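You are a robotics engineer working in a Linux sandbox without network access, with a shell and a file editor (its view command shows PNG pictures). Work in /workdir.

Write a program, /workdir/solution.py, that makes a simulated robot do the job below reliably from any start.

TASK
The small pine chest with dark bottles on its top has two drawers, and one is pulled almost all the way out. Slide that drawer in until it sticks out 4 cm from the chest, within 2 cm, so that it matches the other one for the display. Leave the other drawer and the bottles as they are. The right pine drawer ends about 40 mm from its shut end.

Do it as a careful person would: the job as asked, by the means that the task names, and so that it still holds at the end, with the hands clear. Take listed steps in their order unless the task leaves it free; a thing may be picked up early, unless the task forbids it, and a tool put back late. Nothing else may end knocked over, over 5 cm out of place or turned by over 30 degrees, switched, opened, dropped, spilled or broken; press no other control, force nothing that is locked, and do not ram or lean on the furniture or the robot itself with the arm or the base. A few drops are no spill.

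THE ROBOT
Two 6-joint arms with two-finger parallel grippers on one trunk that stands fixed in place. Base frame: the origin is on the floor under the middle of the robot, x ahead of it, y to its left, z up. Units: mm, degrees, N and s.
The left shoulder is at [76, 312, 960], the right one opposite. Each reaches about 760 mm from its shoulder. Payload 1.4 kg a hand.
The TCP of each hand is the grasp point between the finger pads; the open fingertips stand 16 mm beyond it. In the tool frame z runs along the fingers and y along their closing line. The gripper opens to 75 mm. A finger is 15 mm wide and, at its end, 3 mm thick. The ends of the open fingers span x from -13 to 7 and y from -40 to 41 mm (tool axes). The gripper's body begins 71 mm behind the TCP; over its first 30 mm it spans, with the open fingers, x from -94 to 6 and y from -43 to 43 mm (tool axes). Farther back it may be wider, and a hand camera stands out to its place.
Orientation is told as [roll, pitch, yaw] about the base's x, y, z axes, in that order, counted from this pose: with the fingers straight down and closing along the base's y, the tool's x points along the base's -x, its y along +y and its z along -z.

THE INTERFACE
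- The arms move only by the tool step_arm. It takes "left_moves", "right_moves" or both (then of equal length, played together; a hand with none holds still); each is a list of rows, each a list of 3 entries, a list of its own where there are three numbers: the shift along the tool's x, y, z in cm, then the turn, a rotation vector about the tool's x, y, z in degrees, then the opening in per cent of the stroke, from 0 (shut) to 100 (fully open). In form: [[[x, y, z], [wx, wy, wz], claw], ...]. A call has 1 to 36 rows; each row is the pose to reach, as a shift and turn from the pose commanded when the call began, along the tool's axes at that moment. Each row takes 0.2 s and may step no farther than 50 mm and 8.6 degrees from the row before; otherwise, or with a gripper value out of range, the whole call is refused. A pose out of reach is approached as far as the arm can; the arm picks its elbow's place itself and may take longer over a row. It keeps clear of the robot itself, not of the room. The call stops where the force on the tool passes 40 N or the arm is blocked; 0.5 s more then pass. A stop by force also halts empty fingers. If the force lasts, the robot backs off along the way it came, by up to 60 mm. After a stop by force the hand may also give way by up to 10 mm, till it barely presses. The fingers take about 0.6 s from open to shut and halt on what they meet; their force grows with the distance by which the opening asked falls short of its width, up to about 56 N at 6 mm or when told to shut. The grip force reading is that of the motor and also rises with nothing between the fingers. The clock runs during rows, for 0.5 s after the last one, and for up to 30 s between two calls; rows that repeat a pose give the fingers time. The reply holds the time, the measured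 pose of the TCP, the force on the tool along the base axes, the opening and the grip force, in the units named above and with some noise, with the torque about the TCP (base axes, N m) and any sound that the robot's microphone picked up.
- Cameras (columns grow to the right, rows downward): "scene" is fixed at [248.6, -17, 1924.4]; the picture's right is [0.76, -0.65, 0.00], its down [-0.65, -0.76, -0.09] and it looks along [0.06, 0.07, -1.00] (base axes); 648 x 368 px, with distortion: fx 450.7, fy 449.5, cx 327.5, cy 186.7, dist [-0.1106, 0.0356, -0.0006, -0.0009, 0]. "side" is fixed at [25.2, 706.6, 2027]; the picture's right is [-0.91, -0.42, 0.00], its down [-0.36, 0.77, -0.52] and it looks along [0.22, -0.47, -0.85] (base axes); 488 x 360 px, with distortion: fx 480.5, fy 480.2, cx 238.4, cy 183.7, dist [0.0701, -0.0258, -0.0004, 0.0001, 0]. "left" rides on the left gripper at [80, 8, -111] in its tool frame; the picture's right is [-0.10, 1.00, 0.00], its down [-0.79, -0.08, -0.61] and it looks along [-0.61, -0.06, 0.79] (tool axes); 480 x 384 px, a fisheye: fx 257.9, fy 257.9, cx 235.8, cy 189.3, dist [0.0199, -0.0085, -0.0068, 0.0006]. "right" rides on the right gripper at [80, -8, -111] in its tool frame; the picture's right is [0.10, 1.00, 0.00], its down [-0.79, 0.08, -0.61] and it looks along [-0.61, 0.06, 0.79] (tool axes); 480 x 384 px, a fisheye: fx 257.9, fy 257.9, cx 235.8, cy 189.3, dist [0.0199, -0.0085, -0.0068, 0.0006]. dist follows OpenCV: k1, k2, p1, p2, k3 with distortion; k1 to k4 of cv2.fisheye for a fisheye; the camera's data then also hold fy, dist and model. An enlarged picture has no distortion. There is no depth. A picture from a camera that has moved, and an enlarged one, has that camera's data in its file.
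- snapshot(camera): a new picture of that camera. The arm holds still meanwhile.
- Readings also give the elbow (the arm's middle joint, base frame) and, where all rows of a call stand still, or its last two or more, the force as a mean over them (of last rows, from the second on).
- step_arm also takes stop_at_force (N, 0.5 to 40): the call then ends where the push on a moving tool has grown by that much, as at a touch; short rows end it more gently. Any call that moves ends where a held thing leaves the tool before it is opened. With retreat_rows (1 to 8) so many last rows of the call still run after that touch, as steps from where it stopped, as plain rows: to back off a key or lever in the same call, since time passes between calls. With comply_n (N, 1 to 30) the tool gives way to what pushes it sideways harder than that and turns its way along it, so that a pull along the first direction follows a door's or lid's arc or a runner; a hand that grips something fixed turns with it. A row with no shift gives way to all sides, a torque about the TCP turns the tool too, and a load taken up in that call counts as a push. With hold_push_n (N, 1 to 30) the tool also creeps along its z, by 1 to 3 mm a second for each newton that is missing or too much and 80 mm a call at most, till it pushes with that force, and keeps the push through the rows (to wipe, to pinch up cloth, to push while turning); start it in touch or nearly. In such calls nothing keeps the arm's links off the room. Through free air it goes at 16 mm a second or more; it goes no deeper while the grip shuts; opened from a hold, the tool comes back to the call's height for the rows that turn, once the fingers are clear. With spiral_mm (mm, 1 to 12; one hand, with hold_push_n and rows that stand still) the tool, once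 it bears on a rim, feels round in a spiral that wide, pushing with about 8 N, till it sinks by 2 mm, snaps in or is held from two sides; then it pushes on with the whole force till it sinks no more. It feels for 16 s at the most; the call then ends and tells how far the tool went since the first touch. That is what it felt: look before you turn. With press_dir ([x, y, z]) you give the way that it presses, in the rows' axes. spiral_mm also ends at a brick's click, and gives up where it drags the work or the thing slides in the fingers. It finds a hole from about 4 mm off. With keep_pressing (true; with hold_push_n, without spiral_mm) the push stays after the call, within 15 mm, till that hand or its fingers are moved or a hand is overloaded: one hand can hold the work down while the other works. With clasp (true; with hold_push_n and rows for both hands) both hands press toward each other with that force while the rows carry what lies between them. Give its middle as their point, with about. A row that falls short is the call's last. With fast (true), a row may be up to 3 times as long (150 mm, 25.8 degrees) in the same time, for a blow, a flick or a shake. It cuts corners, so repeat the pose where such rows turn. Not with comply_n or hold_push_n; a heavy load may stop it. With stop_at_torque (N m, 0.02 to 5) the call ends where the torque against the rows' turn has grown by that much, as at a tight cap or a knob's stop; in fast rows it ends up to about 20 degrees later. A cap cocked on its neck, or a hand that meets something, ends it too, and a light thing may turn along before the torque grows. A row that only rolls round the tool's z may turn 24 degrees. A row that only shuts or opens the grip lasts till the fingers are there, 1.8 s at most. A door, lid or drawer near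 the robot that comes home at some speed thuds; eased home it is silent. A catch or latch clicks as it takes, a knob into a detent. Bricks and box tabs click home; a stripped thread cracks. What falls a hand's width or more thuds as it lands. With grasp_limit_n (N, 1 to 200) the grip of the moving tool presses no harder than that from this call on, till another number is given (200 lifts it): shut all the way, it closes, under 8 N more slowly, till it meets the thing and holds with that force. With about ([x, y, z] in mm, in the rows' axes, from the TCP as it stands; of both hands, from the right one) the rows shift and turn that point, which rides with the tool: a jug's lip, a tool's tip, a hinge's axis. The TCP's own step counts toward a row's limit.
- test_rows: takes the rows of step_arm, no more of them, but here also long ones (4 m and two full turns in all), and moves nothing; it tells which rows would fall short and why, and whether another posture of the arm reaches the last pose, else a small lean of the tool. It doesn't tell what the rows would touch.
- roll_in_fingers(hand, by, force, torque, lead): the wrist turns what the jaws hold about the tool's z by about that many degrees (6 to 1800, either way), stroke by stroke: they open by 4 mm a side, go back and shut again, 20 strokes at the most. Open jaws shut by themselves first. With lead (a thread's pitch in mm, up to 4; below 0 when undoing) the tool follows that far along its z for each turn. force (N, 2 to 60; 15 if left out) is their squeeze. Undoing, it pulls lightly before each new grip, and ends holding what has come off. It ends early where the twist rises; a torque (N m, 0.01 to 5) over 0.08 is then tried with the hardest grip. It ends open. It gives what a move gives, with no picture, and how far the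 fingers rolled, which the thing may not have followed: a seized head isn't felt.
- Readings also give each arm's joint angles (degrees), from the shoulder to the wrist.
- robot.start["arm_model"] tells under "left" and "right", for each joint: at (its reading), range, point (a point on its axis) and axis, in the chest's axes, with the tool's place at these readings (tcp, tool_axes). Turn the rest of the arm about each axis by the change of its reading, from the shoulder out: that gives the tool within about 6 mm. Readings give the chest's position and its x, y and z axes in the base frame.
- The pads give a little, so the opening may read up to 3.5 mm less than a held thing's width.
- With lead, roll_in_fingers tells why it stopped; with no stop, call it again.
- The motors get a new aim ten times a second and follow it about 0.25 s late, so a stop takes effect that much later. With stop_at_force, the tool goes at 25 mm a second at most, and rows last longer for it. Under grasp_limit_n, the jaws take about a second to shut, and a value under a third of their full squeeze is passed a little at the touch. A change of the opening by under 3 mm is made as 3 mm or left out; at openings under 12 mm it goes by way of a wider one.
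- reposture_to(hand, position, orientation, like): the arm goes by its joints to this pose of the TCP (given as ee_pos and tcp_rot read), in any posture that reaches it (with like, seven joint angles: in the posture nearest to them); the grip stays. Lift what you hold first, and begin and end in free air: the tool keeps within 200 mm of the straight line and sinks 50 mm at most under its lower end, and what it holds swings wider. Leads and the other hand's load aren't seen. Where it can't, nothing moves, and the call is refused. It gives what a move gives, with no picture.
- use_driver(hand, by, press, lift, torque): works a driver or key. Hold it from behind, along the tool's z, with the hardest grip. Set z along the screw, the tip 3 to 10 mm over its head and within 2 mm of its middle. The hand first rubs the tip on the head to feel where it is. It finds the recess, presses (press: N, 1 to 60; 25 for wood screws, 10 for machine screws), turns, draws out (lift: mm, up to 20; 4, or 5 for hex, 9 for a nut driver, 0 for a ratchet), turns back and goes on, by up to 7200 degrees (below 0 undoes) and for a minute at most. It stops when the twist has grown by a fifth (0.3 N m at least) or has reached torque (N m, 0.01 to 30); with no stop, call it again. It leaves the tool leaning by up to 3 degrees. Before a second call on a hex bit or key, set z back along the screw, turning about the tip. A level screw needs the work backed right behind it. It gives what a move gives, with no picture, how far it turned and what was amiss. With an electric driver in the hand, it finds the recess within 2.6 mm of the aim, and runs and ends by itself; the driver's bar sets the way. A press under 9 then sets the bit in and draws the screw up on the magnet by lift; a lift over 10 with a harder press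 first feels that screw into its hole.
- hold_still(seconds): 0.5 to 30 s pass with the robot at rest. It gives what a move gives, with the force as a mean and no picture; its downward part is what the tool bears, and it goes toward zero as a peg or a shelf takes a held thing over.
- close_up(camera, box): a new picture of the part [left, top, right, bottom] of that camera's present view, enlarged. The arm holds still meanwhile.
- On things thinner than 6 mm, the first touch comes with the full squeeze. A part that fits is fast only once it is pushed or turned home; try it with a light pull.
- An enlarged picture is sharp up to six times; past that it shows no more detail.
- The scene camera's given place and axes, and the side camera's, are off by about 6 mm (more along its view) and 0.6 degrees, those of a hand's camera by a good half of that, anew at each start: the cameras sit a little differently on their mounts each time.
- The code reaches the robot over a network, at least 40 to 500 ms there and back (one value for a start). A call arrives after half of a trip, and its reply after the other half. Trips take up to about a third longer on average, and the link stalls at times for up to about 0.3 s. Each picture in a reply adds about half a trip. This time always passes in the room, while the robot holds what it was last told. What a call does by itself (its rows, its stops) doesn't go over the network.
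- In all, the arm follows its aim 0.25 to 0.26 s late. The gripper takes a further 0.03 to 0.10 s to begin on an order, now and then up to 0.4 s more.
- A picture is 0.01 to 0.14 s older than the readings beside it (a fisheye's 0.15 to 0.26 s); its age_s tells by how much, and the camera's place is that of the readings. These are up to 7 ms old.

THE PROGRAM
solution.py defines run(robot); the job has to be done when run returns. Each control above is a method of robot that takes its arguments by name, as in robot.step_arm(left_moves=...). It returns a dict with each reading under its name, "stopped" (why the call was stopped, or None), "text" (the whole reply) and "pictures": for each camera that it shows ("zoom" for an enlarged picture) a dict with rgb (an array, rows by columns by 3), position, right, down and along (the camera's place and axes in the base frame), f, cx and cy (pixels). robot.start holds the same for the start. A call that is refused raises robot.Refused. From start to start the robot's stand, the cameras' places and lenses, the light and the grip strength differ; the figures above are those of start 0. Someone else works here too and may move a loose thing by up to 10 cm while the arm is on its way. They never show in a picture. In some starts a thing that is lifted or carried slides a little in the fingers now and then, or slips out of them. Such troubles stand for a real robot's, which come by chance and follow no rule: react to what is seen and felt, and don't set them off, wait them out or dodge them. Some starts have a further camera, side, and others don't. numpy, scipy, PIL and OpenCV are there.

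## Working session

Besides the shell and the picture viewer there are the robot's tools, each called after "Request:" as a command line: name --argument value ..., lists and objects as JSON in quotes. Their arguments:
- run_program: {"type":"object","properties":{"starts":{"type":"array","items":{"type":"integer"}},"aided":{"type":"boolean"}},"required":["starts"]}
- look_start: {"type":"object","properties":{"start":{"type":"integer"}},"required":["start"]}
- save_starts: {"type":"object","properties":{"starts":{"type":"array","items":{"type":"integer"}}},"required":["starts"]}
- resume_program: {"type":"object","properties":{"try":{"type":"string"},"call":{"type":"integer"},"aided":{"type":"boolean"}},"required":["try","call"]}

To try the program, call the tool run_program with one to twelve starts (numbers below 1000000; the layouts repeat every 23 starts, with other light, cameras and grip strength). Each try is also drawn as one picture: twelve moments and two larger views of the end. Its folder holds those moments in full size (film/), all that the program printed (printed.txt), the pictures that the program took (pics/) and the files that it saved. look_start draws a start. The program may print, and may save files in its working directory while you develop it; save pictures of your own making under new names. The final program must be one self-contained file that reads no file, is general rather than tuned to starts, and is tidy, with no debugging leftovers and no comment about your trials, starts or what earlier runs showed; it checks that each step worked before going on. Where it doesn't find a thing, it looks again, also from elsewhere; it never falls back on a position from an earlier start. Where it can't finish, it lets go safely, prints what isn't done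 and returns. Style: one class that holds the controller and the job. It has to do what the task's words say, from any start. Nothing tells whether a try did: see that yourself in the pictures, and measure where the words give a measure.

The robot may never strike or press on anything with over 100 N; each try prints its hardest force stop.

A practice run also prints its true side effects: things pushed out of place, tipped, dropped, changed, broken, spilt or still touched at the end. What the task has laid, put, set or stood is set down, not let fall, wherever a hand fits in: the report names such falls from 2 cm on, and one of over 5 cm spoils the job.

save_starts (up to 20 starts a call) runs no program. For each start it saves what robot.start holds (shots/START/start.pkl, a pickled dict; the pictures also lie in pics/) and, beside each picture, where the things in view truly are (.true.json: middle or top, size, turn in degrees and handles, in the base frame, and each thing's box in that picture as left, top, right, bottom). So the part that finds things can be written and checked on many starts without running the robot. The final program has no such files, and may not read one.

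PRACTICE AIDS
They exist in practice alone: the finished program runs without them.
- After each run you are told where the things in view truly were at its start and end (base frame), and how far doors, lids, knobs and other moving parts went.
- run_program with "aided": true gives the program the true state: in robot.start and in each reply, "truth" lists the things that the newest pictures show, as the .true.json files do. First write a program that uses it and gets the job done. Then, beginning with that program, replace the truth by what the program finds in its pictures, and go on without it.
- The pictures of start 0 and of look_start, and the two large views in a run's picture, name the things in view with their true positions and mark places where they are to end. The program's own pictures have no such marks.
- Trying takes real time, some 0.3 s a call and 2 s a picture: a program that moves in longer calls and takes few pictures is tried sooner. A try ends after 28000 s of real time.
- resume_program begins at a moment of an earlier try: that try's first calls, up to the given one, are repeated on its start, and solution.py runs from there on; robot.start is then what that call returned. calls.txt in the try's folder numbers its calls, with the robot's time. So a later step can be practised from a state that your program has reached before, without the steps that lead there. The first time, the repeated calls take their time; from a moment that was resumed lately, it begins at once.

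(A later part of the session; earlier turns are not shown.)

View /workdir/runs/009_start1093/film.png

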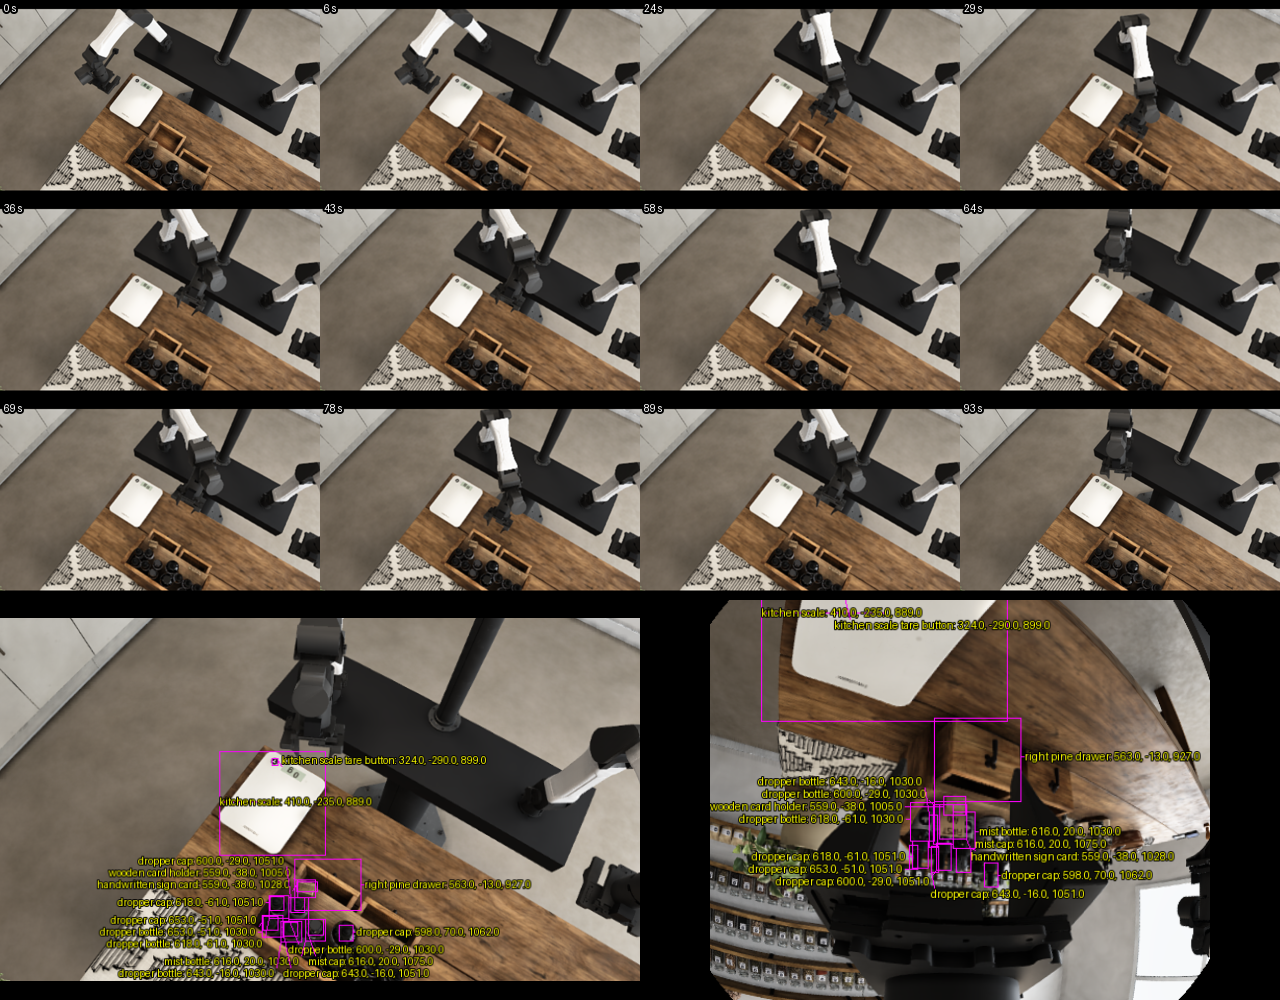

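Request:
run_program --starts '[48211,90377,137502,204869,318644,402957,555013,617290,733418,820765,901234,987651]'

```text
start 48211: the program ran to its end; ended at 77 s after 32 calls; force stops 0; side effects: none; picture: runs/010_start48211/film.png
truly, at the start (base frame, mm): right pine drawer middle [514.0, 37.0, 927.0], slid to 90.0 (shut 0.0, open 100.0); kitchen scale tare button middle [324.0, -240.0, 899.0], slid to -0.0 (shut 0.0, open 2.0); kitchen scale middle [410.0, -185.0, 889.0], turned -90.0 degrees; wooden card holder middle [557.0, 198.0, 997.0], turned -88.0 degrees; handwritten sign card middle [560.0, 198.0, 1014.0], turned -88.0 degrees; dropper bottle middle [613.0, 232.0, 1030.0], turned -85.0 degrees; left pine drawer middle [561.0, 183.0, 927.0], slid to 43.0 (shut 0.0, open 100.0); dropper cap middle [613.0, 232.0, 1051.0], turned -85.0 degrees
truly, at the end (base frame, mm): right pine drawer middle [561.0, 37.0, 927.0], slid to 43.5 (shut 0.0, open 100.0); kitchen scale middle [410.0, -185.0, 889.0], turned -90.0 degrees; kitchen scale tare button middle [324.0, -240.0, 899.0], slid to -0.0 (shut 0.0, open 2.0); handwritten sign card middle [559.0, 12.0, 1028.0], turned -72.0 degrees; wooden card holder middle [559.0, 12.0, 1005.0], turned -72.0 degrees; dropper cap middle [600.0, 21.0, 1051.0], turned -141.0 degrees; dropper cap middle [618.0, -11.0, 1051.0], turned -85.0 degrees; dropper bottle middle [600.0, 21.0, 1030.0], turned -141.0 degrees; dropper bottle middle [618.0, -11.0, 1030.0], turned -85.0 degrees; dropper cap middle [653.0, -1.0, 1051.0], turned -142.0 degrees; dropper bottle middle [653.0, -1.0, 1030.0], turned -142.0 degrees; mist cap middle [616.0, 70.0, 1075.0], turned -78.0 degrees; mist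 bottle middle [616.0, 70.0, 1030.0], turned -78.0 degrees; dropper cap middle [643.0, 34.0, 1051.0], turned -146.0 degrees; dropper bottle middle [643.0, 34.0, 1030.0], turned -146.0 degrees; dropper cap middle [598.0, 120.0, 1062.0], turned -87.0 degrees
truly, parts that move: right pine drawer slides from 0 (shut) to 100 (open) mm: 90 at the start, 43.5 to 90 on the way, 43.5 at the end; kitchen scale tare button slides from 0 (shut) to 2 (open) mm: -0 at the start, -0 to -0 on the way, -0 at the end; left pine drawer slides from 0 (shut) to 100 (open) mm: 43 at the start, 43 to 43 on the way, 43 at the end
The drawer sticks out 90 mm.
The drawer sticks out 61 mm.
The drawer sticks out 44 mm.
The drawer sticks out 43 mm.
Done: the right drawer sticks out 43 mm, the left one 42 mm.

start 90377: the program ran to its end; ended at 68 s after 24 calls; force stops 0; side effects: none; picture: runs/010_start90377/film.png
truly, at the start (base frame, mm): right pine drawer middle [564.0, -13.0, 927.0], slid to 90.0 (shut 0.0, open 100.0); kitchen scale tare button middle [374.0, -290.0, 899.0], slid to -0.0 (shut 0.0, open 2.0); kitchen scale middle [460.0, -235.0, 889.0], turned -90.0 degrees; left pine drawer middle [611.0, 133.0, 927.0], slid to 43.0 (shut 0.0, open 100.0); wooden card holder middle [607.0, 148.0, 997.0], turned -88.0 degrees; handwritten sign card middle [610.0, 148.0, 1014.0], turned -88.0 degrees; dropper bottle middle [663.0, 182.0, 1030.0], turned -85.0 degrees; copal resin lump middle [719.0, 332.0, 907.0], turned -44.0 degrees; dropper bottle middle [666.0, 145.0, 1030.0], turned -85.0 degrees; dropper cap middle [663.0, 182.0, 1051.0], turned -85.0 degrees; wooden card holder middle [609.0, -38.0, 1005.0], turned -72.0 degrees; copal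 resin lump middle [724.0, 307.0, 909.0], turned -9.0 degrees; handwritten sign card middle [609.0, -38.0, 1028.0], turned -72.0 degrees; dropper cap middle [666.0, 145.0, 1051.0], turned -85.0 degrees; dropper bottle middle [667.0, 108.0, 1030.0], turned -90.0 degrees; dropper bottle middle [703.0, 182.0, 1030.0], turned -161.0 degrees
truly, at the end (base frame, mm): right pine drawer middle [614.0, -13.0, 927.0], slid to 40.5 (shut 0.0, open 100.0); kitchen scale middle [460.0, -235.0, 889.0], turned -90.0 degrees; kitchen scale tare button middle [374.0, -290.0, 899.0], slid to -0.0 (shut 0.0, open 2.0); handwritten sign card middle [609.0, -38.0, 1028.0], turned -72.0 degrees; wooden card holder middle [609.0, -38.0, 1005.0], turned -72.0 degrees; dropper cap middle [650.0, -29.0, 1051.0], turned -141.0 degrees; dropper cap middle [668.0, -61.0, 1051.0], turned -85.0 degrees; dropper bottle middle [650.0, -29.0, 1030.0], turned -141.0 degrees; dropper bottle middle [668.0, -61.0, 1030.0], turned -85.0 degrees; mist cap middle [666.0, 20.0, 1075.0], turned -78.0 degrees; dropper cap middle [703.0, -51.0, 1051.0], turned -142.0 degrees; mist bottle middle [666.0, 20.0, 1030.0], turned -78.0 degrees; dropper cap middle [693.0, -16.0, 1051.0], turned -146.0 degrees; dropper bottle middle [703.0, -51.0, 1030.0], turned -142.0 degrees; dropper bottle middle [693.0, -16.0, 1030.0], turned -146.0 degrees; left pine drawer middle [611.0, 133.0, 927.0], slid to 43.0 (shut 0.0, open 100.0)
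truly, parts that move: right pine drawer slides from 0 (shut) to 100 (open) mm: 90 at the start, 40.5 to 90 on the way, 40.5 at the end; kitchen scale tare button slides from 0 (shut) to 2 (open) mm: -0 at the start, -0 to -0 on the way, -0 at the end; left pine drawer slides from 0 (shut) to 100 (open) mm: 43 at the start, 43 to 43 on the way, 43 at the end
The drawer sticks out 91 mm.
The drawer sticks out 62 mm.
The drawer sticks out 41 mm.
Done: the right drawer sticks out 41 mm, the left one 43 mm.

start 137502: the program ran to its end; ended at 62 s after 24 calls; force stops 0; side effects: none; picture: runs/010_start137502/film.png
truly, at the start (base frame, mm): right pine drawer middle [514.0, -13.0, 927.0], slid to 90.0 (shut 0.0, open 100.0); kitchen scale tare button middle [324.0, -290.0, 899.0], slid to -0.0 (shut 0.0, open 2.0); kitchen scale middle [410.0, -235.0, 889.0], turned -90.0 degrees; wooden card holder middle [559.0, -38.0, 1005.0], turned -72.0 degrees; handwritten sign card middle [559.0, -38.0, 1028.0], turned -72.0 degrees; dropper bottle middle [618.0, -61.0, 1030.0], turned -85.0 degrees; wooden card holder middle [557.0, 148.0, 997.0], turned -88.0 degrees; handwritten sign card middle [560.0, 148.0, 1014.0], turned -88.0 degrees
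truly, at the end (base frame, mm): right pine drawer middle [561.0, -13.0, 927.0], slid to 43.3 (shut 0.0, open 100.0); kitchen scale middle [410.0, -235.0, 889.0], turned -90.0 degrees; kitchen scale tare button middle [324.0, -290.0, 899.0], slid to -0.0 (shut 0.0, open 2.0); handwritten sign card middle [559.0, -38.0, 1028.0], turned -72.0 degrees; wooden card holder middle [559.0, -38.0, 1005.0], turned -72.0 degrees; dropper cap middle [600.0, -29.0, 1051.0], turned -141.0 degrees; dropper bottle middle [600.0, -29.0, 1030.0], turned -141.0 degrees; dropper cap middle [618.0, -61.0, 1051.0], turned -85.0 degrees; dropper bottle middle [618.0, -61.0, 1030.0], turned -85.0 degrees; mist cap middle [616.0, 20.0, 1075.0], turned -78.0 degrees; dropper cap middle [653.0, -51.0, 1051.0], turned -142.0 degrees; mist bottle middle [616.0, 20.0, 1030.0], turned -78.0 degrees; dropper bottle middle [653.0, -51.0, 1030.0], turned -142.0 degrees; dropper cap middle [643.0, -16.0, 1051.0], turned -146.0 degrees; dropper bottle middle [643.0, -16.0, 1030.0], turned -146.0 degrees; dropper cap middle [598.0, 70.0, 1062.0], turned -87.0 degrees
truly, parts that move: right pine drawer slides from 0 (shut) to 100 (open) mm: 90 at the start, 43.3 to 90 on the way, 43.3 at the end; kitchen scale tare button slides from 0 (shut) to 2 (open) mm: -0 at the start, -0 to -0 on the way, -0 at the end; left pine drawer slides from 0 (shut) to 100 (open) mm: 43 at the start, 43 to 43 on the way, 43 at the end
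The drawer sticks out 89 mm.
The drawer sticks out 60 mm.
The drawer sticks out 43 mm.
Done: the right drawer sticks out 43 mm, the left one 42 mm.

start 204869: the program ran to its end; ended at 61 s after 24 calls; force stops 0; side effects: none; picture: runs/010_start204869/film.png
truly, at the start (base frame, mm): right pine drawer middle [514.0, -13.0, 927.0], slid to 90.0 (shut 0.0, open 100.0); kitchen scale tare button middle [324.0, -290.0, 899.0], slid to -0.0 (shut 0.0, open 2.0); kitchen scale middle [410.0, -235.0, 889.0], turned -90.0 degrees; wooden card holder middle [559.0, -38.0, 1005.0], turned -72.0 degrees; handwritten sign card middle [559.0, -38.0, 1028.0], turned -72.0 degrees; dropper bottle middle [618.0, -61.0, 1030.0], turned -85.0 degrees; wooden card holder middle [557.0, 148.0, 997.0], turned -88.0 degrees; handwritten sign card middle [560.0, 148.0, 1014.0], turned -88.0 degrees
truly, at the end (base frame, mm): right pine drawer middle [561.0, -13.0, 927.0], slid to 42.8 (shut 0.0, open 100.0); kitchen scale middle [410.0, -235.0, 889.0], turned -90.0 degrees; kitchen scale tare button middle [324.0, -290.0, 899.0], slid to -0.0 (shut 0.0, open 2.0); handwritten sign card middle [559.0, -38.0, 1028.0], turned -72.0 degrees; wooden card holder middle [559.0, -38.0, 1005.0], turned -72.0 degrees; dropper cap middle [600.0, -29.0, 1051.0], turned -141.0 degrees; dropper cap middle [618.0, -61.0, 1051.0], turned -85.0 degrees; dropper bottle middle [600.0, -29.0, 1030.0], turned -141.0 degrees; dropper bottle middle [618.0, -61.0, 1030.0], turned -85.0 degrees; dropper cap middle [653.0, -51.0, 1051.0], turned -142.0 degrees; mist cap middle [616.0, 20.0, 1075.0], turned -78.0 degrees; dropper bottle middle [653.0, -51.0, 1030.0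], turned -142.0 degrees; mist bottle middle [616.0, 20.0, 1030.0], turned -78.0 degrees; dropper cap middle [643.0, -16.0, 1051.0], turned -146.0 degrees; dropper bottle middle [643.0, -16.0, 1030.0], turned -146.0 degrees; dropper cap middle [598.0, 70.0, 1062.0], turned -87.0 degrees
truly, parts that move: right pine drawer slides from 0 (shut) to 100 (open) mm: 90 at the start, 42.8 to 90 on the way, 42.8 at the end; kitchen scale tare button slides from 0 (shut) to 2 (open) mm: -0 at the start, -0 to -0 on the way, -0 at the end; left pine drawer slides from 0 (shut) to 100 (open) mm: 43 at the start, 43 to 43 on the way, 43 at the end
The drawer sticks out 90 mm.
The drawer sticks out 55 mm.
The drawer sticks out 42 mm.
Done: the right drawer sticks out 42 mm, the left one 42 mm.

start 318644: the program ran to its end; ended at 62 s after 24 calls; force stops 0; side effects: none; picture: runs/010_start318644/film.png
truly, at the start (base frame, mm): right pine drawer middle [514.0, -13.0, 927.0], slid to 90.0 (shut 0.0, open 100.0); kitchen scale tare button middle [324.0, -290.0, 899.0], slid to -0.0 (shut 0.0, open 2.0); kitchen scale middle [410.0, -235.0, 889.0], turned -90.0 degrees; wooden card holder middle [559.0, -38.0, 1005.0], turned -72.0 degrees; handwritten sign card middle [559.0, -38.0, 1028.0], turned -72.0 degrees; dropper bottle middle [618.0, -61.0, 1030.0], turned -85.0 degrees; wooden card holder middle [557.0, 148.0, 997.0], turned -88.0 degrees; handwritten sign card middle [560.0, 148.0, 1014.0], turned -88.0 degrees
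truly, at the end (base frame, mm): right pine drawer middle [561.0, -13.0, 927.0], slid to 43.0 (shut 0.0, open 100.0); kitchen scale middle [410.0, -235.0, 889.0], turned -90.0 degrees; kitchen scale tare button middle [324.0, -290.0, 899.0], slid to -0.0 (shut 0.0, open 2.0); handwritten sign card middle [559.0, -38.0, 1028.0], turned -72.0 degrees; wooden card holder middle [559.0, -38.0, 1005.0], turned -72.0 degrees; dropper cap middle [600.0, -29.0, 1051.0], turned -141.0 degrees; dropper bottle middle [600.0, -29.0, 1030.0], turned -141.0 degrees; dropper cap middle [618.0, -61.0, 1051.0], turned -85.0 degrees; dropper bottle middle [618.0, -61.0, 1030.0], turned -85.0 degrees; mist cap middle [616.0, 20.0, 1075.0], turned -78.0 degrees; dropper cap middle [653.0, -51.0, 1051.0], turned -142.0 degrees; mist bottle middle [616.0, 20.0, 1030.0], turned -78.0 degrees; dropper bottle middle [653.0, -51.0, 1030.0], turned -142.0 degrees; dropper cap middle [643.0, -16.0, 1051.0], turned -146.0 degrees; dropper bottle middle [643.0, -16.0, 1030.0], turned -146.0 degrees; dropper cap middle [598.0, 70.0, 1062.0], turned -87.0 degrees
truly, parts that move: right pine drawer slides from 0 (shut) to 100 (open) mm: 90 at the start, 43 to 90 on the way, 43 at the end; kitchen scale tare button slides from 0 (shut) to 2 (open) mm: -0 at the start, -0 to -0 on the way, -0 at the end; left pine drawer slides from 0 (shut) to 100 (open) mm: 43 at the start, 43 to 43 on the way, 43 at the end
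The drawer sticks out 90 mm.
The drawer sticks out 57 mm.
The drawer sticks out 43 mm.
Done: the right drawer sticks out 43 mm, the left one 42 mm.

start 402957: the program ran to its end; ended at 58 s after 24 calls; force stops 0; side effects: none; picture: runs/010_start402957/film.png
truly, at the start (base frame, mm): right pine drawer middle [514.0, -13.0, 927.0], slid to 90.0 (shut 0.0, open 100.0); kitchen scale tare button middle [324.0, -290.0, 899.0], slid to -0.0 (shut 0.0, open 2.0); kitchen scale middle [410.0, -235.0, 889.0], turned -90.0 degrees; wooden card holder middle [559.0, -38.0, 1005.0], turned -72.0 degrees; handwritten sign card middle [559.0, -38.0, 1028.0], turned -72.0 degrees; dropper bottle middle [618.0, -61.0, 1030.0], turned -85.0 degrees
truly, at the end (base frame, mm): right pine drawer middle [561.0, -13.0, 927.0], slid to 43.4 (shut 0.0, open 100.0); kitchen scale middle [410.0, -235.0, 889.0], turned -90.0 degrees; kitchen scale tare button middle [324.0, -290.0, 899.0], slid to -0.0 (shut 0.0, open 2.0); handwritten sign card middle [559.0, -38.0, 1028.0], turned -72.0 degrees; wooden card holder middle [559.0, -38.0, 1005.0], turned -72.0 degrees; dropper cap middle [600.0, -29.0, 1051.0], turned -141.0 degrees; dropper cap middle [618.0, -61.0, 1051.0], turned -85.0 degrees; dropper bottle middle [600.0, -29.0, 1030.0], turned -141.0 degrees; dropper bottle middle [618.0, -61.0, 1030.0], turned -85.0 degrees; dropper cap middle [653.0, -51.0, 1051.0], turned -142.0 degrees; mist cap middle [616.0, 20.0, 1075.0], turned -78.0 degrees; dropper bottle middle [653.0, -51.0, 1030.0], turned -142.0 degrees; mist bottle middle [616.0, 20.0, 1030.0], turned -78.0 degrees; dropper cap middle [643.0, -16.0, 1051.0], turned -146.0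 degrees; dropper bottle middle [643.0, -16.0, 1030.0], turned -146.0 degrees; dropper cap middle [598.0, 70.0, 1062.0], turned -87.0 degrees
truly, parts that move: right pine drawer slides from 0 (shut) to 100 (open) mm: 90 at the start, 43.4 to 90 on the way, 43.4 at the end; kitchen scale tare button slides from 0 (shut) to 2 (open) mm: -0 at the start, -0 to -0 on the way, -0 at the end; left pine drawer slides from 0 (shut) to 100 (open) mm: 43 at the start, 43 to 43 on the way, 43 at the end
The drawer sticks out 90 mm.
The drawer sticks out 57 mm.
The drawer sticks out 43 mm.
Done: the right drawer sticks out 43 mm, the left one 42 mm.

start 555013: the program ran to its end; ended at 57 s after 23 calls; force stops 0; side effects: none; picture: runs/010_start555013/film.png
truly, at the start (base frame, mm): right pine drawer middle [514.0, 37.0, 927.0], slid to 90.0 (shut 0.0, open 100.0); kitchen scale tare button middle [324.0, -240.0, 899.0], slid to -0.0 (shut 0.0, open 2.0); kitchen scale middle [410.0, -185.0, 889.0], turned -90.0 degrees; wooden card holder middle [557.0, 198.0, 997.0], turned -88.0 degrees; handwritten sign card middle [560.0, 198.0, 1014.0], turned -88.0 degrees; left pine drawer middle [561.0, 183.0, 927.0], slid to 43.0 (shut 0.0, open 100.0); dropper bottle middle [613.0, 232.0, 1030.0], turned -85.0 degrees; dropper cap middle [613.0, 232.0, 1051.0], turned -85.0 degrees
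truly, at the end (base frame, mm): right pine drawer middle [561.0, 37.0, 927.0], slid to 43.4 (shut 0.0, open 100.0); kitchen scale middle [410.0, -185.0, 889.0], turned -90.0 degrees; kitchen scale tare button middle [324.0, -240.0, 899.0], slid to -0.0 (shut 0.0, open 2.0); handwritten sign card middle [559.0, 12.0, 1028.0], turned -72.0 degrees; wooden card holder middle [559.0, 12.0, 1005.0], turned -72.0 degrees; dropper cap middle [600.0, 21.0, 1051.0], turned -141.0 degrees; dropper cap middle [618.0, -11.0, 1051.0], turned -85.0 degrees; dropper bottle middle [600.0, 21.0, 1030.0], turned -141.0 degrees; dropper bottle middle [618.0, -11.0, 1030.0], turned -85.0 degrees; dropper cap middle [653.0, -1.0, 1051.0], turned -142.0 degrees; mist cap middle [616.0, 70.0, 1075.0], turned -78.0 degrees; dropper bottle middle [653.0, -1.0, 1030.0], turned -142.0 degrees; mist bottle middle [616.0, 70.0, 1030.0], turned -78.0 degrees; dropper cap middle [643.0, 34.0, 1051.0], turned -146.0 degrees; dropper bottle middle [643.0, 34.0, 1030.0], turned -146.0 degrees; dropper cap middle [598.0, 120.0, 1062.0], turned -87.0 degrees
truly, parts that move: right pine drawer slides from 0 (shut) to 100 (open) mm: 90 at the start, 43.4 to 90 on the way, 43.4 at the end; kitchen scale tare button slides from 0 (shut) to 2 (open) mm: -0 at the start, -0 to -0 on the way, -0 at the end; left pine drawer slides from 0 (shut) to 100 (open) mm: 43 at the start, 43 to 43 on the way, 43 at the end
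The drawer sticks out 90 mm.
The drawer sticks out 62 mm.
The drawer sticks out 43 mm.
Done: the right drawer sticks out 43 mm, the left one 43 mm.

start 617290: the program ran to its end; ended at 71 s after 30 calls; force stops 0; side effects: none; picture: runs/010_start617290/film.png
truly, at the start (base frame, mm): right pine drawer middle [514.0, -13.0, 927.0], slid to 90.0 (shut 0.0, open 100.0); kitchen scale tare button middle [324.0, -290.0, 899.0], slid to -0.0 (shut 0.0, open 2.0); kitchen scale middle [410.0, -235.0, 889.0], turned -90.0 degrees; wooden card holder middle [559.0, -38.0, 1005.0], turned -72.0 degrees; handwritten sign card middle [559.0, -38.0, 1028.0], turned -72.0 degrees; wooden card holder middle [557.0, 148.0, 997.0], turned -88.0 degrees; dropper bottle middle [618.0, -61.0, 1030.0], turned -85.0 degrees; handwritten sign card middle [560.0, 148.0, 1014.0], turned -88.0 degrees
truly, at the end (base frame, mm): right pine drawer middle [563.0, -13.0, 927.0], slid to 40.8 (shut 0.0, open 100.0); kitchen scale middle [410.0, -235.0, 889.0], turned -90.0 degrees; kitchen scale tare button middle [324.0, -290.0, 899.0], slid to -0.0 (shut 0.0, open 2.0); handwritten sign card middle [559.0, -38.0, 1028.0], turned -72.0 degrees; wooden card holder middle [559.0, -38.0, 1005.0], turned -72.0 degrees; dropper cap middle [600.0, -29.0, 1051.0], turned -141.0 degrees; dropper cap middle [618.0, -61.0, 1051.0], turned -85.0 degrees; dropper bottle middle [600.0, -29.0, 1030.0], turned -141.0 degrees; dropper bottle middle [618.0, -61.0, 1030.0], turned -85.0 degrees; mist cap middle [616.0, 20.0, 1075.0], turned -78.0 degrees; dropper cap middle [653.0, -51.0, 1051.0], turned -142.0 degrees; mist bottle middle [616.0, 20.0, 1030.0],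 turned -78.0 degrees; dropper bottle middle [653.0, -51.0, 1030.0], turned -142.0 degrees; dropper cap middle [643.0, -16.0, 1051.0], turned -146.0 degrees; dropper bottle middle [643.0, -16.0, 1030.0], turned -146.0 degrees; dropper cap middle [598.0, 70.0, 1062.0], turned -87.0 degrees
truly, parts that move: right pine drawer slides from 0 (shut) to 100 (open) mm: 90 at the start, 40.8 to 90 on the way, 40.8 at the end; kitchen scale tare button slides from 0 (shut) to 2 (open) mm: -0 at the start, -0 to -0 on the way, -0 at the end; left pine drawer slides from 0 (shut) to 100 (open) mm: 43 at the start, 43 to 43 on the way, 43 at the end
The drawer sticks out 90 mm.
The drawer sticks out 50 mm.
The drawer sticks out 42 mm.
Done: the right drawer sticks out 42 mm, the left one 43 mm.

start 733418: the program ran to its end; ended at 60 s after 24 calls; force stops 0; side effects: none; picture: runs/010_start733418/film.png
truly, at the start (base frame, mm): right pine drawer middle [514.0, -13.0, 927.0], slid to 90.0 (shut 0.0, open 100.0); kitchen scale tare button middle [324.0, -290.0, 899.0], slid to -0.0 (shut 0.0, open 2.0); kitchen scale middle [410.0, -235.0, 889.0], turned -90.0 degrees; wooden card holder middle [559.0, -38.0, 1005.0], turned -72.0 degrees; handwritten sign card middle [559.0, -38.0, 1028.0], turned -72.0 degrees; dropper bottle middle [618.0, -61.0, 1030.0], turned -85.0 degrees
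truly, at the end (base frame, mm): right pine drawer middle [562.0, -13.0, 927.0], slid to 42.1 (shut 0.0, open 100.0); kitchen scale middle [410.0, -235.0, 889.0], turned -90.0 degrees; kitchen scale tare button middle [324.0, -290.0, 899.0], slid to -0.0 (shut 0.0, open 2.0); handwritten sign card middle [559.0, -38.0, 1028.0], turned -72.0 degrees; wooden card holder middle [559.0, -38.0, 1005.0], turned -72.0 degrees; dropper cap middle [600.0, -29.0, 1051.0], turned -141.0 degrees; dropper bottle middle [600.0, -29.0, 1030.0], turned -141.0 degrees; dropper cap middle [618.0, -61.0, 1051.0], turned -85.0 degrees; dropper bottle middle [618.0, -61.0, 1030.0], turned -85.0 degrees; mist cap middle [616.0, 20.0, 1075.0], turned -78.0 degrees; dropper cap middle [653.0, -51.0, 1051.0], turned -142.0 degrees; mist bottle middle [616.0, 20.0, 1030.0], turned -78.0 degrees; dropper bottle middle [653.0, -51.0, 1030.0], turned -142.0 degrees; dropper cap middle [643.0, -16.0, 1051.0], turned -146.0 degrees; dropper bottle middle [643.0, -16.0, 1030.0], turned -146.0 degrees; dropper cap middle [598.0, 70.0, 1062.0], turned -87.0 degrees
truly, parts that move: right pine drawer slides from 0 (shut) to 100 (open) mm: 90 at the start, 42.1 to 90 on the way, 42.1 at the end; kitchen scale tare button slides from 0 (shut) to 2 (open) mm: -0 at the start, -0 to -0 on the way, -0 at the end; left pine drawer slides from 0 (shut) to 100 (open) mm: 43 at the start, 43 to 43 on the way, 43 at the end
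The drawer sticks out 90 mm.
The drawer sticks out 61 mm.
The drawer sticks out 41 mm.
Done: the right drawer sticks out 41 mm, the left one 42 mm.

start 820765: the program ran to its end; ended at 62 s after 24 calls; force stops 0; side effects: none; picture: runs/010_start820765/film.png
truly, at the start (base frame, mm): right pine drawer middle [564.0, -13.0, 927.0], slid to 90.0 (shut 0.0, open 100.0); kitchen scale tare button middle [374.0, -290.0, 899.0], slid to -0.0 (shut 0.0, open 2.0); kitchen scale middle [460.0, -235.0, 889.0], turned -90.0 degrees; left pine drawer middle [611.0, 133.0, 927.0], slid to 43.0 (shut 0.0, open 100.0); wooden card holder middle [607.0, 148.0, 997.0], turned -88.0 degrees; handwritten sign card middle [610.0, 148.0, 1014.0], turned -88.0 degrees; dropper bottle middle [663.0, 182.0, 1030.0], turned -85.0 degrees; dropper bottle middle [666.0, 145.0, 1030.0], turned -85.0 degrees; copal resin lump middle [719.0, 332.0, 907.0], turned -44.0 degrees; dropper cap middle [663.0, 182.0, 1051.0], turned -85.0 degrees; wooden card holder middle [609.0, -38.0, 1005.0], turned -72.0 degrees; copal resin lump middle [724.0, 307.0, 909.0], turned -9.0 degrees; handwritten sign card middle [609.0, -38.0, 1028.0], turned -72.0 degrees; dropper cap middle [666.0, 145.0, 1051.0], turned -85.0 degrees; dropper bottle middle [667.0, 108.0, 1030.0], turned -90.0 degrees; dropper bottle middle [703.0, 182.0, 1030.0], turned -161.0 degrees
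truly, at the end (base frame, mm): right pine drawer middle [611.0, -13.0, 927.0], slid to 43.1 (shut 0.0, open 100.0); kitchen scale middle [460.0, -235.0, 889.0], turned -90.0 degrees; kitchen scale tare button middle [374.0, -290.0, 899.0], slid to -0.0 (shut 0.0, open 2.0); handwritten sign card middle [609.0, -38.0, 1028.0], turned -72.0 degrees; wooden card holder middle [609.0, -38.0, 1005.0], turned -72.0 degrees; dropper cap middle [650.0, -29.0, 1051.0], turned -141.0 degrees; dropper cap middle [668.0, -61.0, 1051.0], turned -85.0 degrees; dropper bottle middle [650.0, -29.0, 1030.0], turned -141.0 degrees; dropper bottle middle [668.0, -61.0, 1030.0], turned -85.0 degrees; mist cap middle [666.0, 20.0, 1075.0], turned -78.0 degrees; dropper cap middle [703.0, -51.0, 1051.0], turned -142.0 degrees; mist bottle middle [666.0, 20.0, 1030.0], turned -78.0 degrees; dropper cap middle [693.0, -16.0, 1051.0], turned -146.0 degrees; dropper bottle middle [703.0, -51.0, 1030.0], turned -142.0 degrees; dropper bottle middle [693.0, -16.0, 1030.0], turned -146.0 degrees; dropper cap middle [648.0, 70.0, 1062.0], turned -87.0 degrees
truly, parts that move: right pine drawer slides from 0 (shut) to 100 (open) mm: 90 at the start, 43.1 to 90 on the way, 43.1 at the end; kitchen scale tare button slides from 0 (shut) to 2 (open) mm: -0 at the start, -0 to -0 on the way, -0 at the end; left pine drawer slides from 0 (shut) to 100 (open) mm: 43 at the start, 43 to 43 on the way, 43 at the end
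The drawer sticks out 89 mm.
The drawer sticks out 57 mm.
The drawer sticks out 42 mm.
Done: the right drawer sticks out 42 mm, the left one 42 mm.

start 901234: the program ran to its end; ended at 63 s after 24 calls; force stops 0; side effects: none; picture: runs/010_start901234/film.png
truly, at the start (base frame, mm): right pine drawer middle [514.0, -13.0, 927.0], slid to 90.0 (shut 0.0, open 100.0); kitchen scale tare button middle [324.0, -290.0, 899.0], slid to -0.0 (shut 0.0, open 2.0); kitchen scale middle [410.0, -235.0, 889.0], turned -90.0 degrees; wooden card holder middle [559.0, -38.0, 1005.0], turned -72.0 degrees; handwritten sign card middle [559.0, -38.0, 1028.0], turned -72.0 degrees; dropper bottle middle [618.0, -61.0, 1030.0], turned -85.0 degrees; wooden card holder middle [557.0, 148.0, 997.0], turned -88.0 degrees; handwritten sign card middle [560.0, 148.0, 1014.0], turned -88.0 degrees
truly, at the end (base frame, mm): right pine drawer middle [563.0, -13.0, 927.0], slid to 41.0 (shut 0.0, open 100.0); kitchen scale middle [410.0, -235.0, 889.0], turned -90.0 degrees; kitchen scale tare button middle [324.0, -290.0, 899.0], slid to -0.0 (shut 0.0, open 2.0); handwritten sign card middle [559.0, -38.0, 1028.0], turned -72.0 degrees; wooden card holder middle [559.0, -38.0, 1005.0], turned -72.0 degrees; dropper cap middle [600.0, -29.0, 1051.0], turned -141.0 degrees; dropper cap middle [618.0, -61.0, 1051.0], turned -85.0 degrees; dropper bottle middle [600.0, -29.0, 1030.0], turned -141.0 degrees; dropper bottle middle [618.0, -61.0, 1030.0], turned -85.0 degrees; mist cap middle [616.0, 20.0, 1075.0], turned -78.0 degrees; dropper cap middle [653.0, -51.0, 1051.0], turned -142.0 degrees; mist bottle middle [616.0, 20.0, 1030.0],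 turned -78.0 degrees; dropper cap middle [643.0, -16.0, 1051.0], turned -146.0 degrees; dropper bottle middle [653.0, -51.0, 1030.0], turned -142.0 degrees; dropper bottle middle [643.0, -16.0, 1030.0], turned -146.0 degrees; dropper cap middle [598.0, 70.0, 1062.0], turned -87.0 degrees
truly, parts that move: right pine drawer slides from 0 (shut) to 100 (open) mm: 90 at the start, 41 to 90 on the way, 41 at the end; kitchen scale tare button slides from 0 (shut) to 2 (open) mm: -0 at the start, -0 to -0 on the way, -0 at the end; left pine drawer slides from 0 (shut) to 100 (open) mm: 43 at the start, 43 to 43 on the way, 43 at the end
The drawer sticks out 90 mm.
The drawer sticks out 64 mm.
The drawer sticks out 41 mm.
Done: the right drawer sticks out 41 mm, the left one 43 mm.

start 987651: the program ran to its end; ended at 57 s after 24 calls; force stops 0; side effects: none; picture: runs/010_start987651/film.png
truly, at the start (base frame, mm): right pine drawer middle [514.0, -13.0, 927.0], slid to 90.0 (shut 0.0, open 100.0); kitchen scale tare button middle [324.0, -290.0, 899.0], slid to -0.0 (shut 0.0, open 2.0); kitchen scale middle [410.0, -235.0, 889.0], turned -90.0 degrees; wooden card holder middle [559.0, -38.0, 1005.0], turned -72.0 degrees; handwritten sign card middle [559.0, -38.0, 1028.0], turned -72.0 degrees; dropper bottle middle [618.0, -61.0, 1030.0], turned -85.0 degrees; wooden card holder middle [557.0, 148.0, 997.0], turned -88.0 degrees; handwritten sign card middle [560.0, 148.0, 1014.0], turned -88.0 degrees
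truly, at the end (base frame, mm): right pine drawer middle [563.0, -13.0, 927.0], slid to 41.5 (shut 0.0, open 100.0); kitchen scale middle [410.0, -235.0, 889.0], turned -90.0 degrees; kitchen scale tare button middle [324.0, -290.0, 899.0], slid to -0.0 (shut 0.0, open 2.0); handwritten sign card middle [559.0, -38.0, 1028.0], turned -72.0 degrees; wooden card holder middle [559.0, -38.0, 1005.0], turned -72.0 degrees; dropper cap middle [600.0, -29.0, 1051.0], turned -141.0 degrees; dropper bottle middle [600.0, -29.0, 1030.0], turned -141.0 degrees; dropper cap middle [618.0, -61.0, 1051.0], turned -85.0 degrees; dropper bottle middle [618.0, -61.0, 1030.0], turned -85.0 degrees; mist cap middle [616.0, 20.0, 1075.0], turned -78.0 degrees; dropper cap middle [653.0, -51.0, 1051.0], turned -142.0 degrees; mist bottle middle [616.0, 20.0, 1030.0], turned -78.0 degrees; dropper bottle middle [653.0, -51.0, 1030.0], turned -142.0 degrees; dropper cap middle [643.0, -16.0, 1051.0], turned -146.0 degrees; dropper bottle middle [643.0, -16.0, 1030.0], turned -146.0 degrees; dropper cap middle [598.0, 70.0, 1062.0], turned -87.0 degrees
truly, parts that move: right pine drawer slides from 0 (shut) to 100 (open) mm: 90 at the start, 41.5 to 90 on the way, 41.5 at the end; kitchen scale tare button slides from 0 (shut) to 2 (open) mm: -0 at the start, -0 to -0 on the way, -0 at the end; left pine drawer slides from 0 (shut) to 100 (open) mm: 43 at the start, 43 to 43 on the way, 43 at the end
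The drawer sticks out 90 mm.
The drawer sticks out 64 mm.
The drawer sticks out 41 mm.
Done: the right drawer sticks out 41 mm, the left one 43 mm.
```

```bash
cd /workdir && cat runs/010_start617290/calls.txt | tr '\n' ';'; echo; ls runs/010_start617290/pics | grep png | tr '\n' ' '; echo; cmp solution.py runs/010_start617290/solution.py && cmp solution.py clean.py && echo same; grep -c "^class " solution.py; grep -n "print(" solution.py; python - <<'EOF'
from PIL import Image
import glob
fs=[f for f in sorted(glob.glob('runs/010_start617290/pics/*.png')) if 'zoom' in f or 'scene' in f or 'side' in f]
W=Image.new('RGB',(1280,320*((len(fs)+3)//4)))
for i,f in enumerate(fs):
    im=Image.open(f).convert('RGB'); im.thumbnail((320,320)); W.paste(im,(320*(i%4),320*(i//4)))
W.save('/tmp/s.png'); print(fs)
EOF
```

```text
1 6.0 s close_up;2 6.7 s close_up;3 9.4 s step_arm;4 12.4 s step_arm;5 14.6 s step_arm;6 14.7 s snapshot;7 22.2 s step_arm;8 27.0 s step_arm;9 28.2 s step_arm;10 30.4 s step_arm;11 33.6 s step_arm;12 35.8 s step_arm;13 36.0 s close_up;14 36.5 s close_up;15 39.6 s step_arm;16 39.7 s snapshot;17 42.9 s step_arm;18 45.1 s step_arm;19 45.2 s snapshot;20 52.7 s step_arm;21 56.1 s step_arm;22 57.1 s step_arm;23 58.9 s step_arm;24 62.2 s step_arm;25 64.4 s step_arm;26 64.5 s close_up;27 65.0 s close_up;28 68.0 s step_arm;29 68.2 s snapshot;30 71.4 s step_arm;
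000_left.png 000_right.png 000_scene.png 000_side.png 001_zoom.png 003_zoom.png 008_right.png 018_zoom.png 019_zoom.png 022_right.png 026_right.png 036_zoom.png 037_zoom.png 039_right.png 
same
1
432:            print(f"The hand couldn't be taken clear: {trouble}")
441:                print(f"The drawer sticks out {self.chest[OUT]:.0f} mm.")
447:            print(f"Not done: the drawer isn't confirmed at {GOAL:.0f} mm, as {trouble}.")
450:        print(f"{verdict}: the right drawer sticks out {self.chest[OUT]:.0f} mm, "
['runs/010_start617290/pics/000_scene.png', 'runs/010_start617290/pics/000_side.png', 'runs/010_start617290/pics/001_zoom.png', 'runs/010_start617290/pics/003_zoom.png', 'runs/010_start617290/pics/018_zoom.png', 'runs/010_start617290/pics/019_zoom.png', 'runs/010_start617290/pics/036_zoom.png', 'runs/010_start617290/pics/037_zoom.png']
```

View /tmp/s.png

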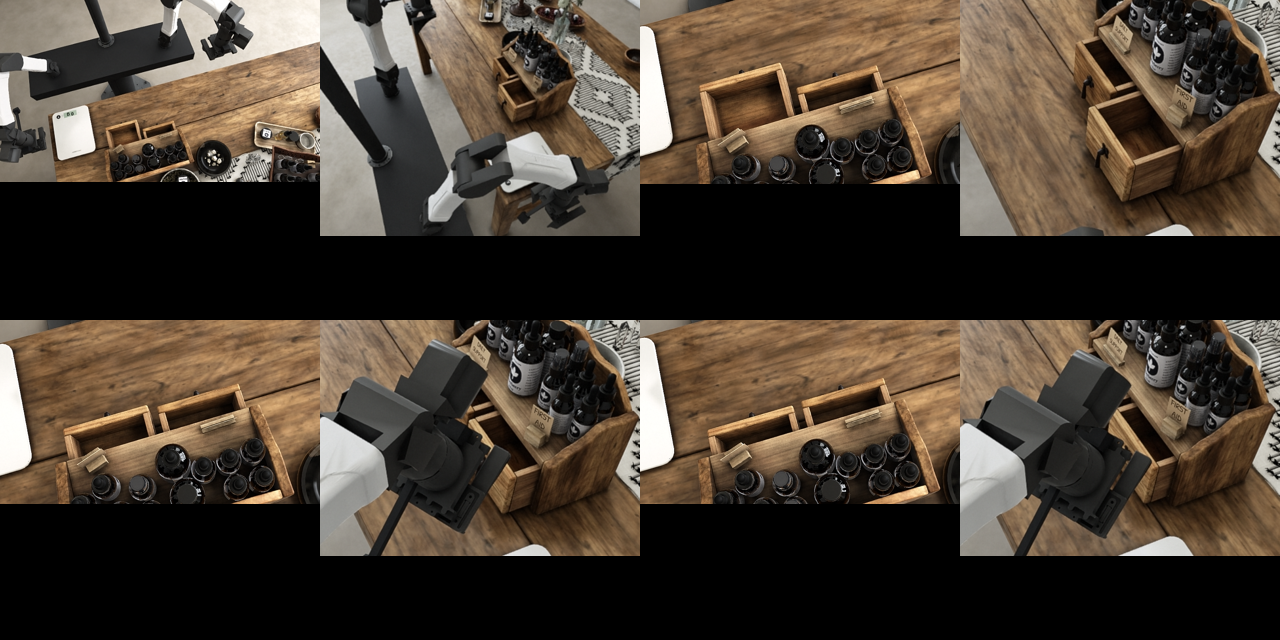

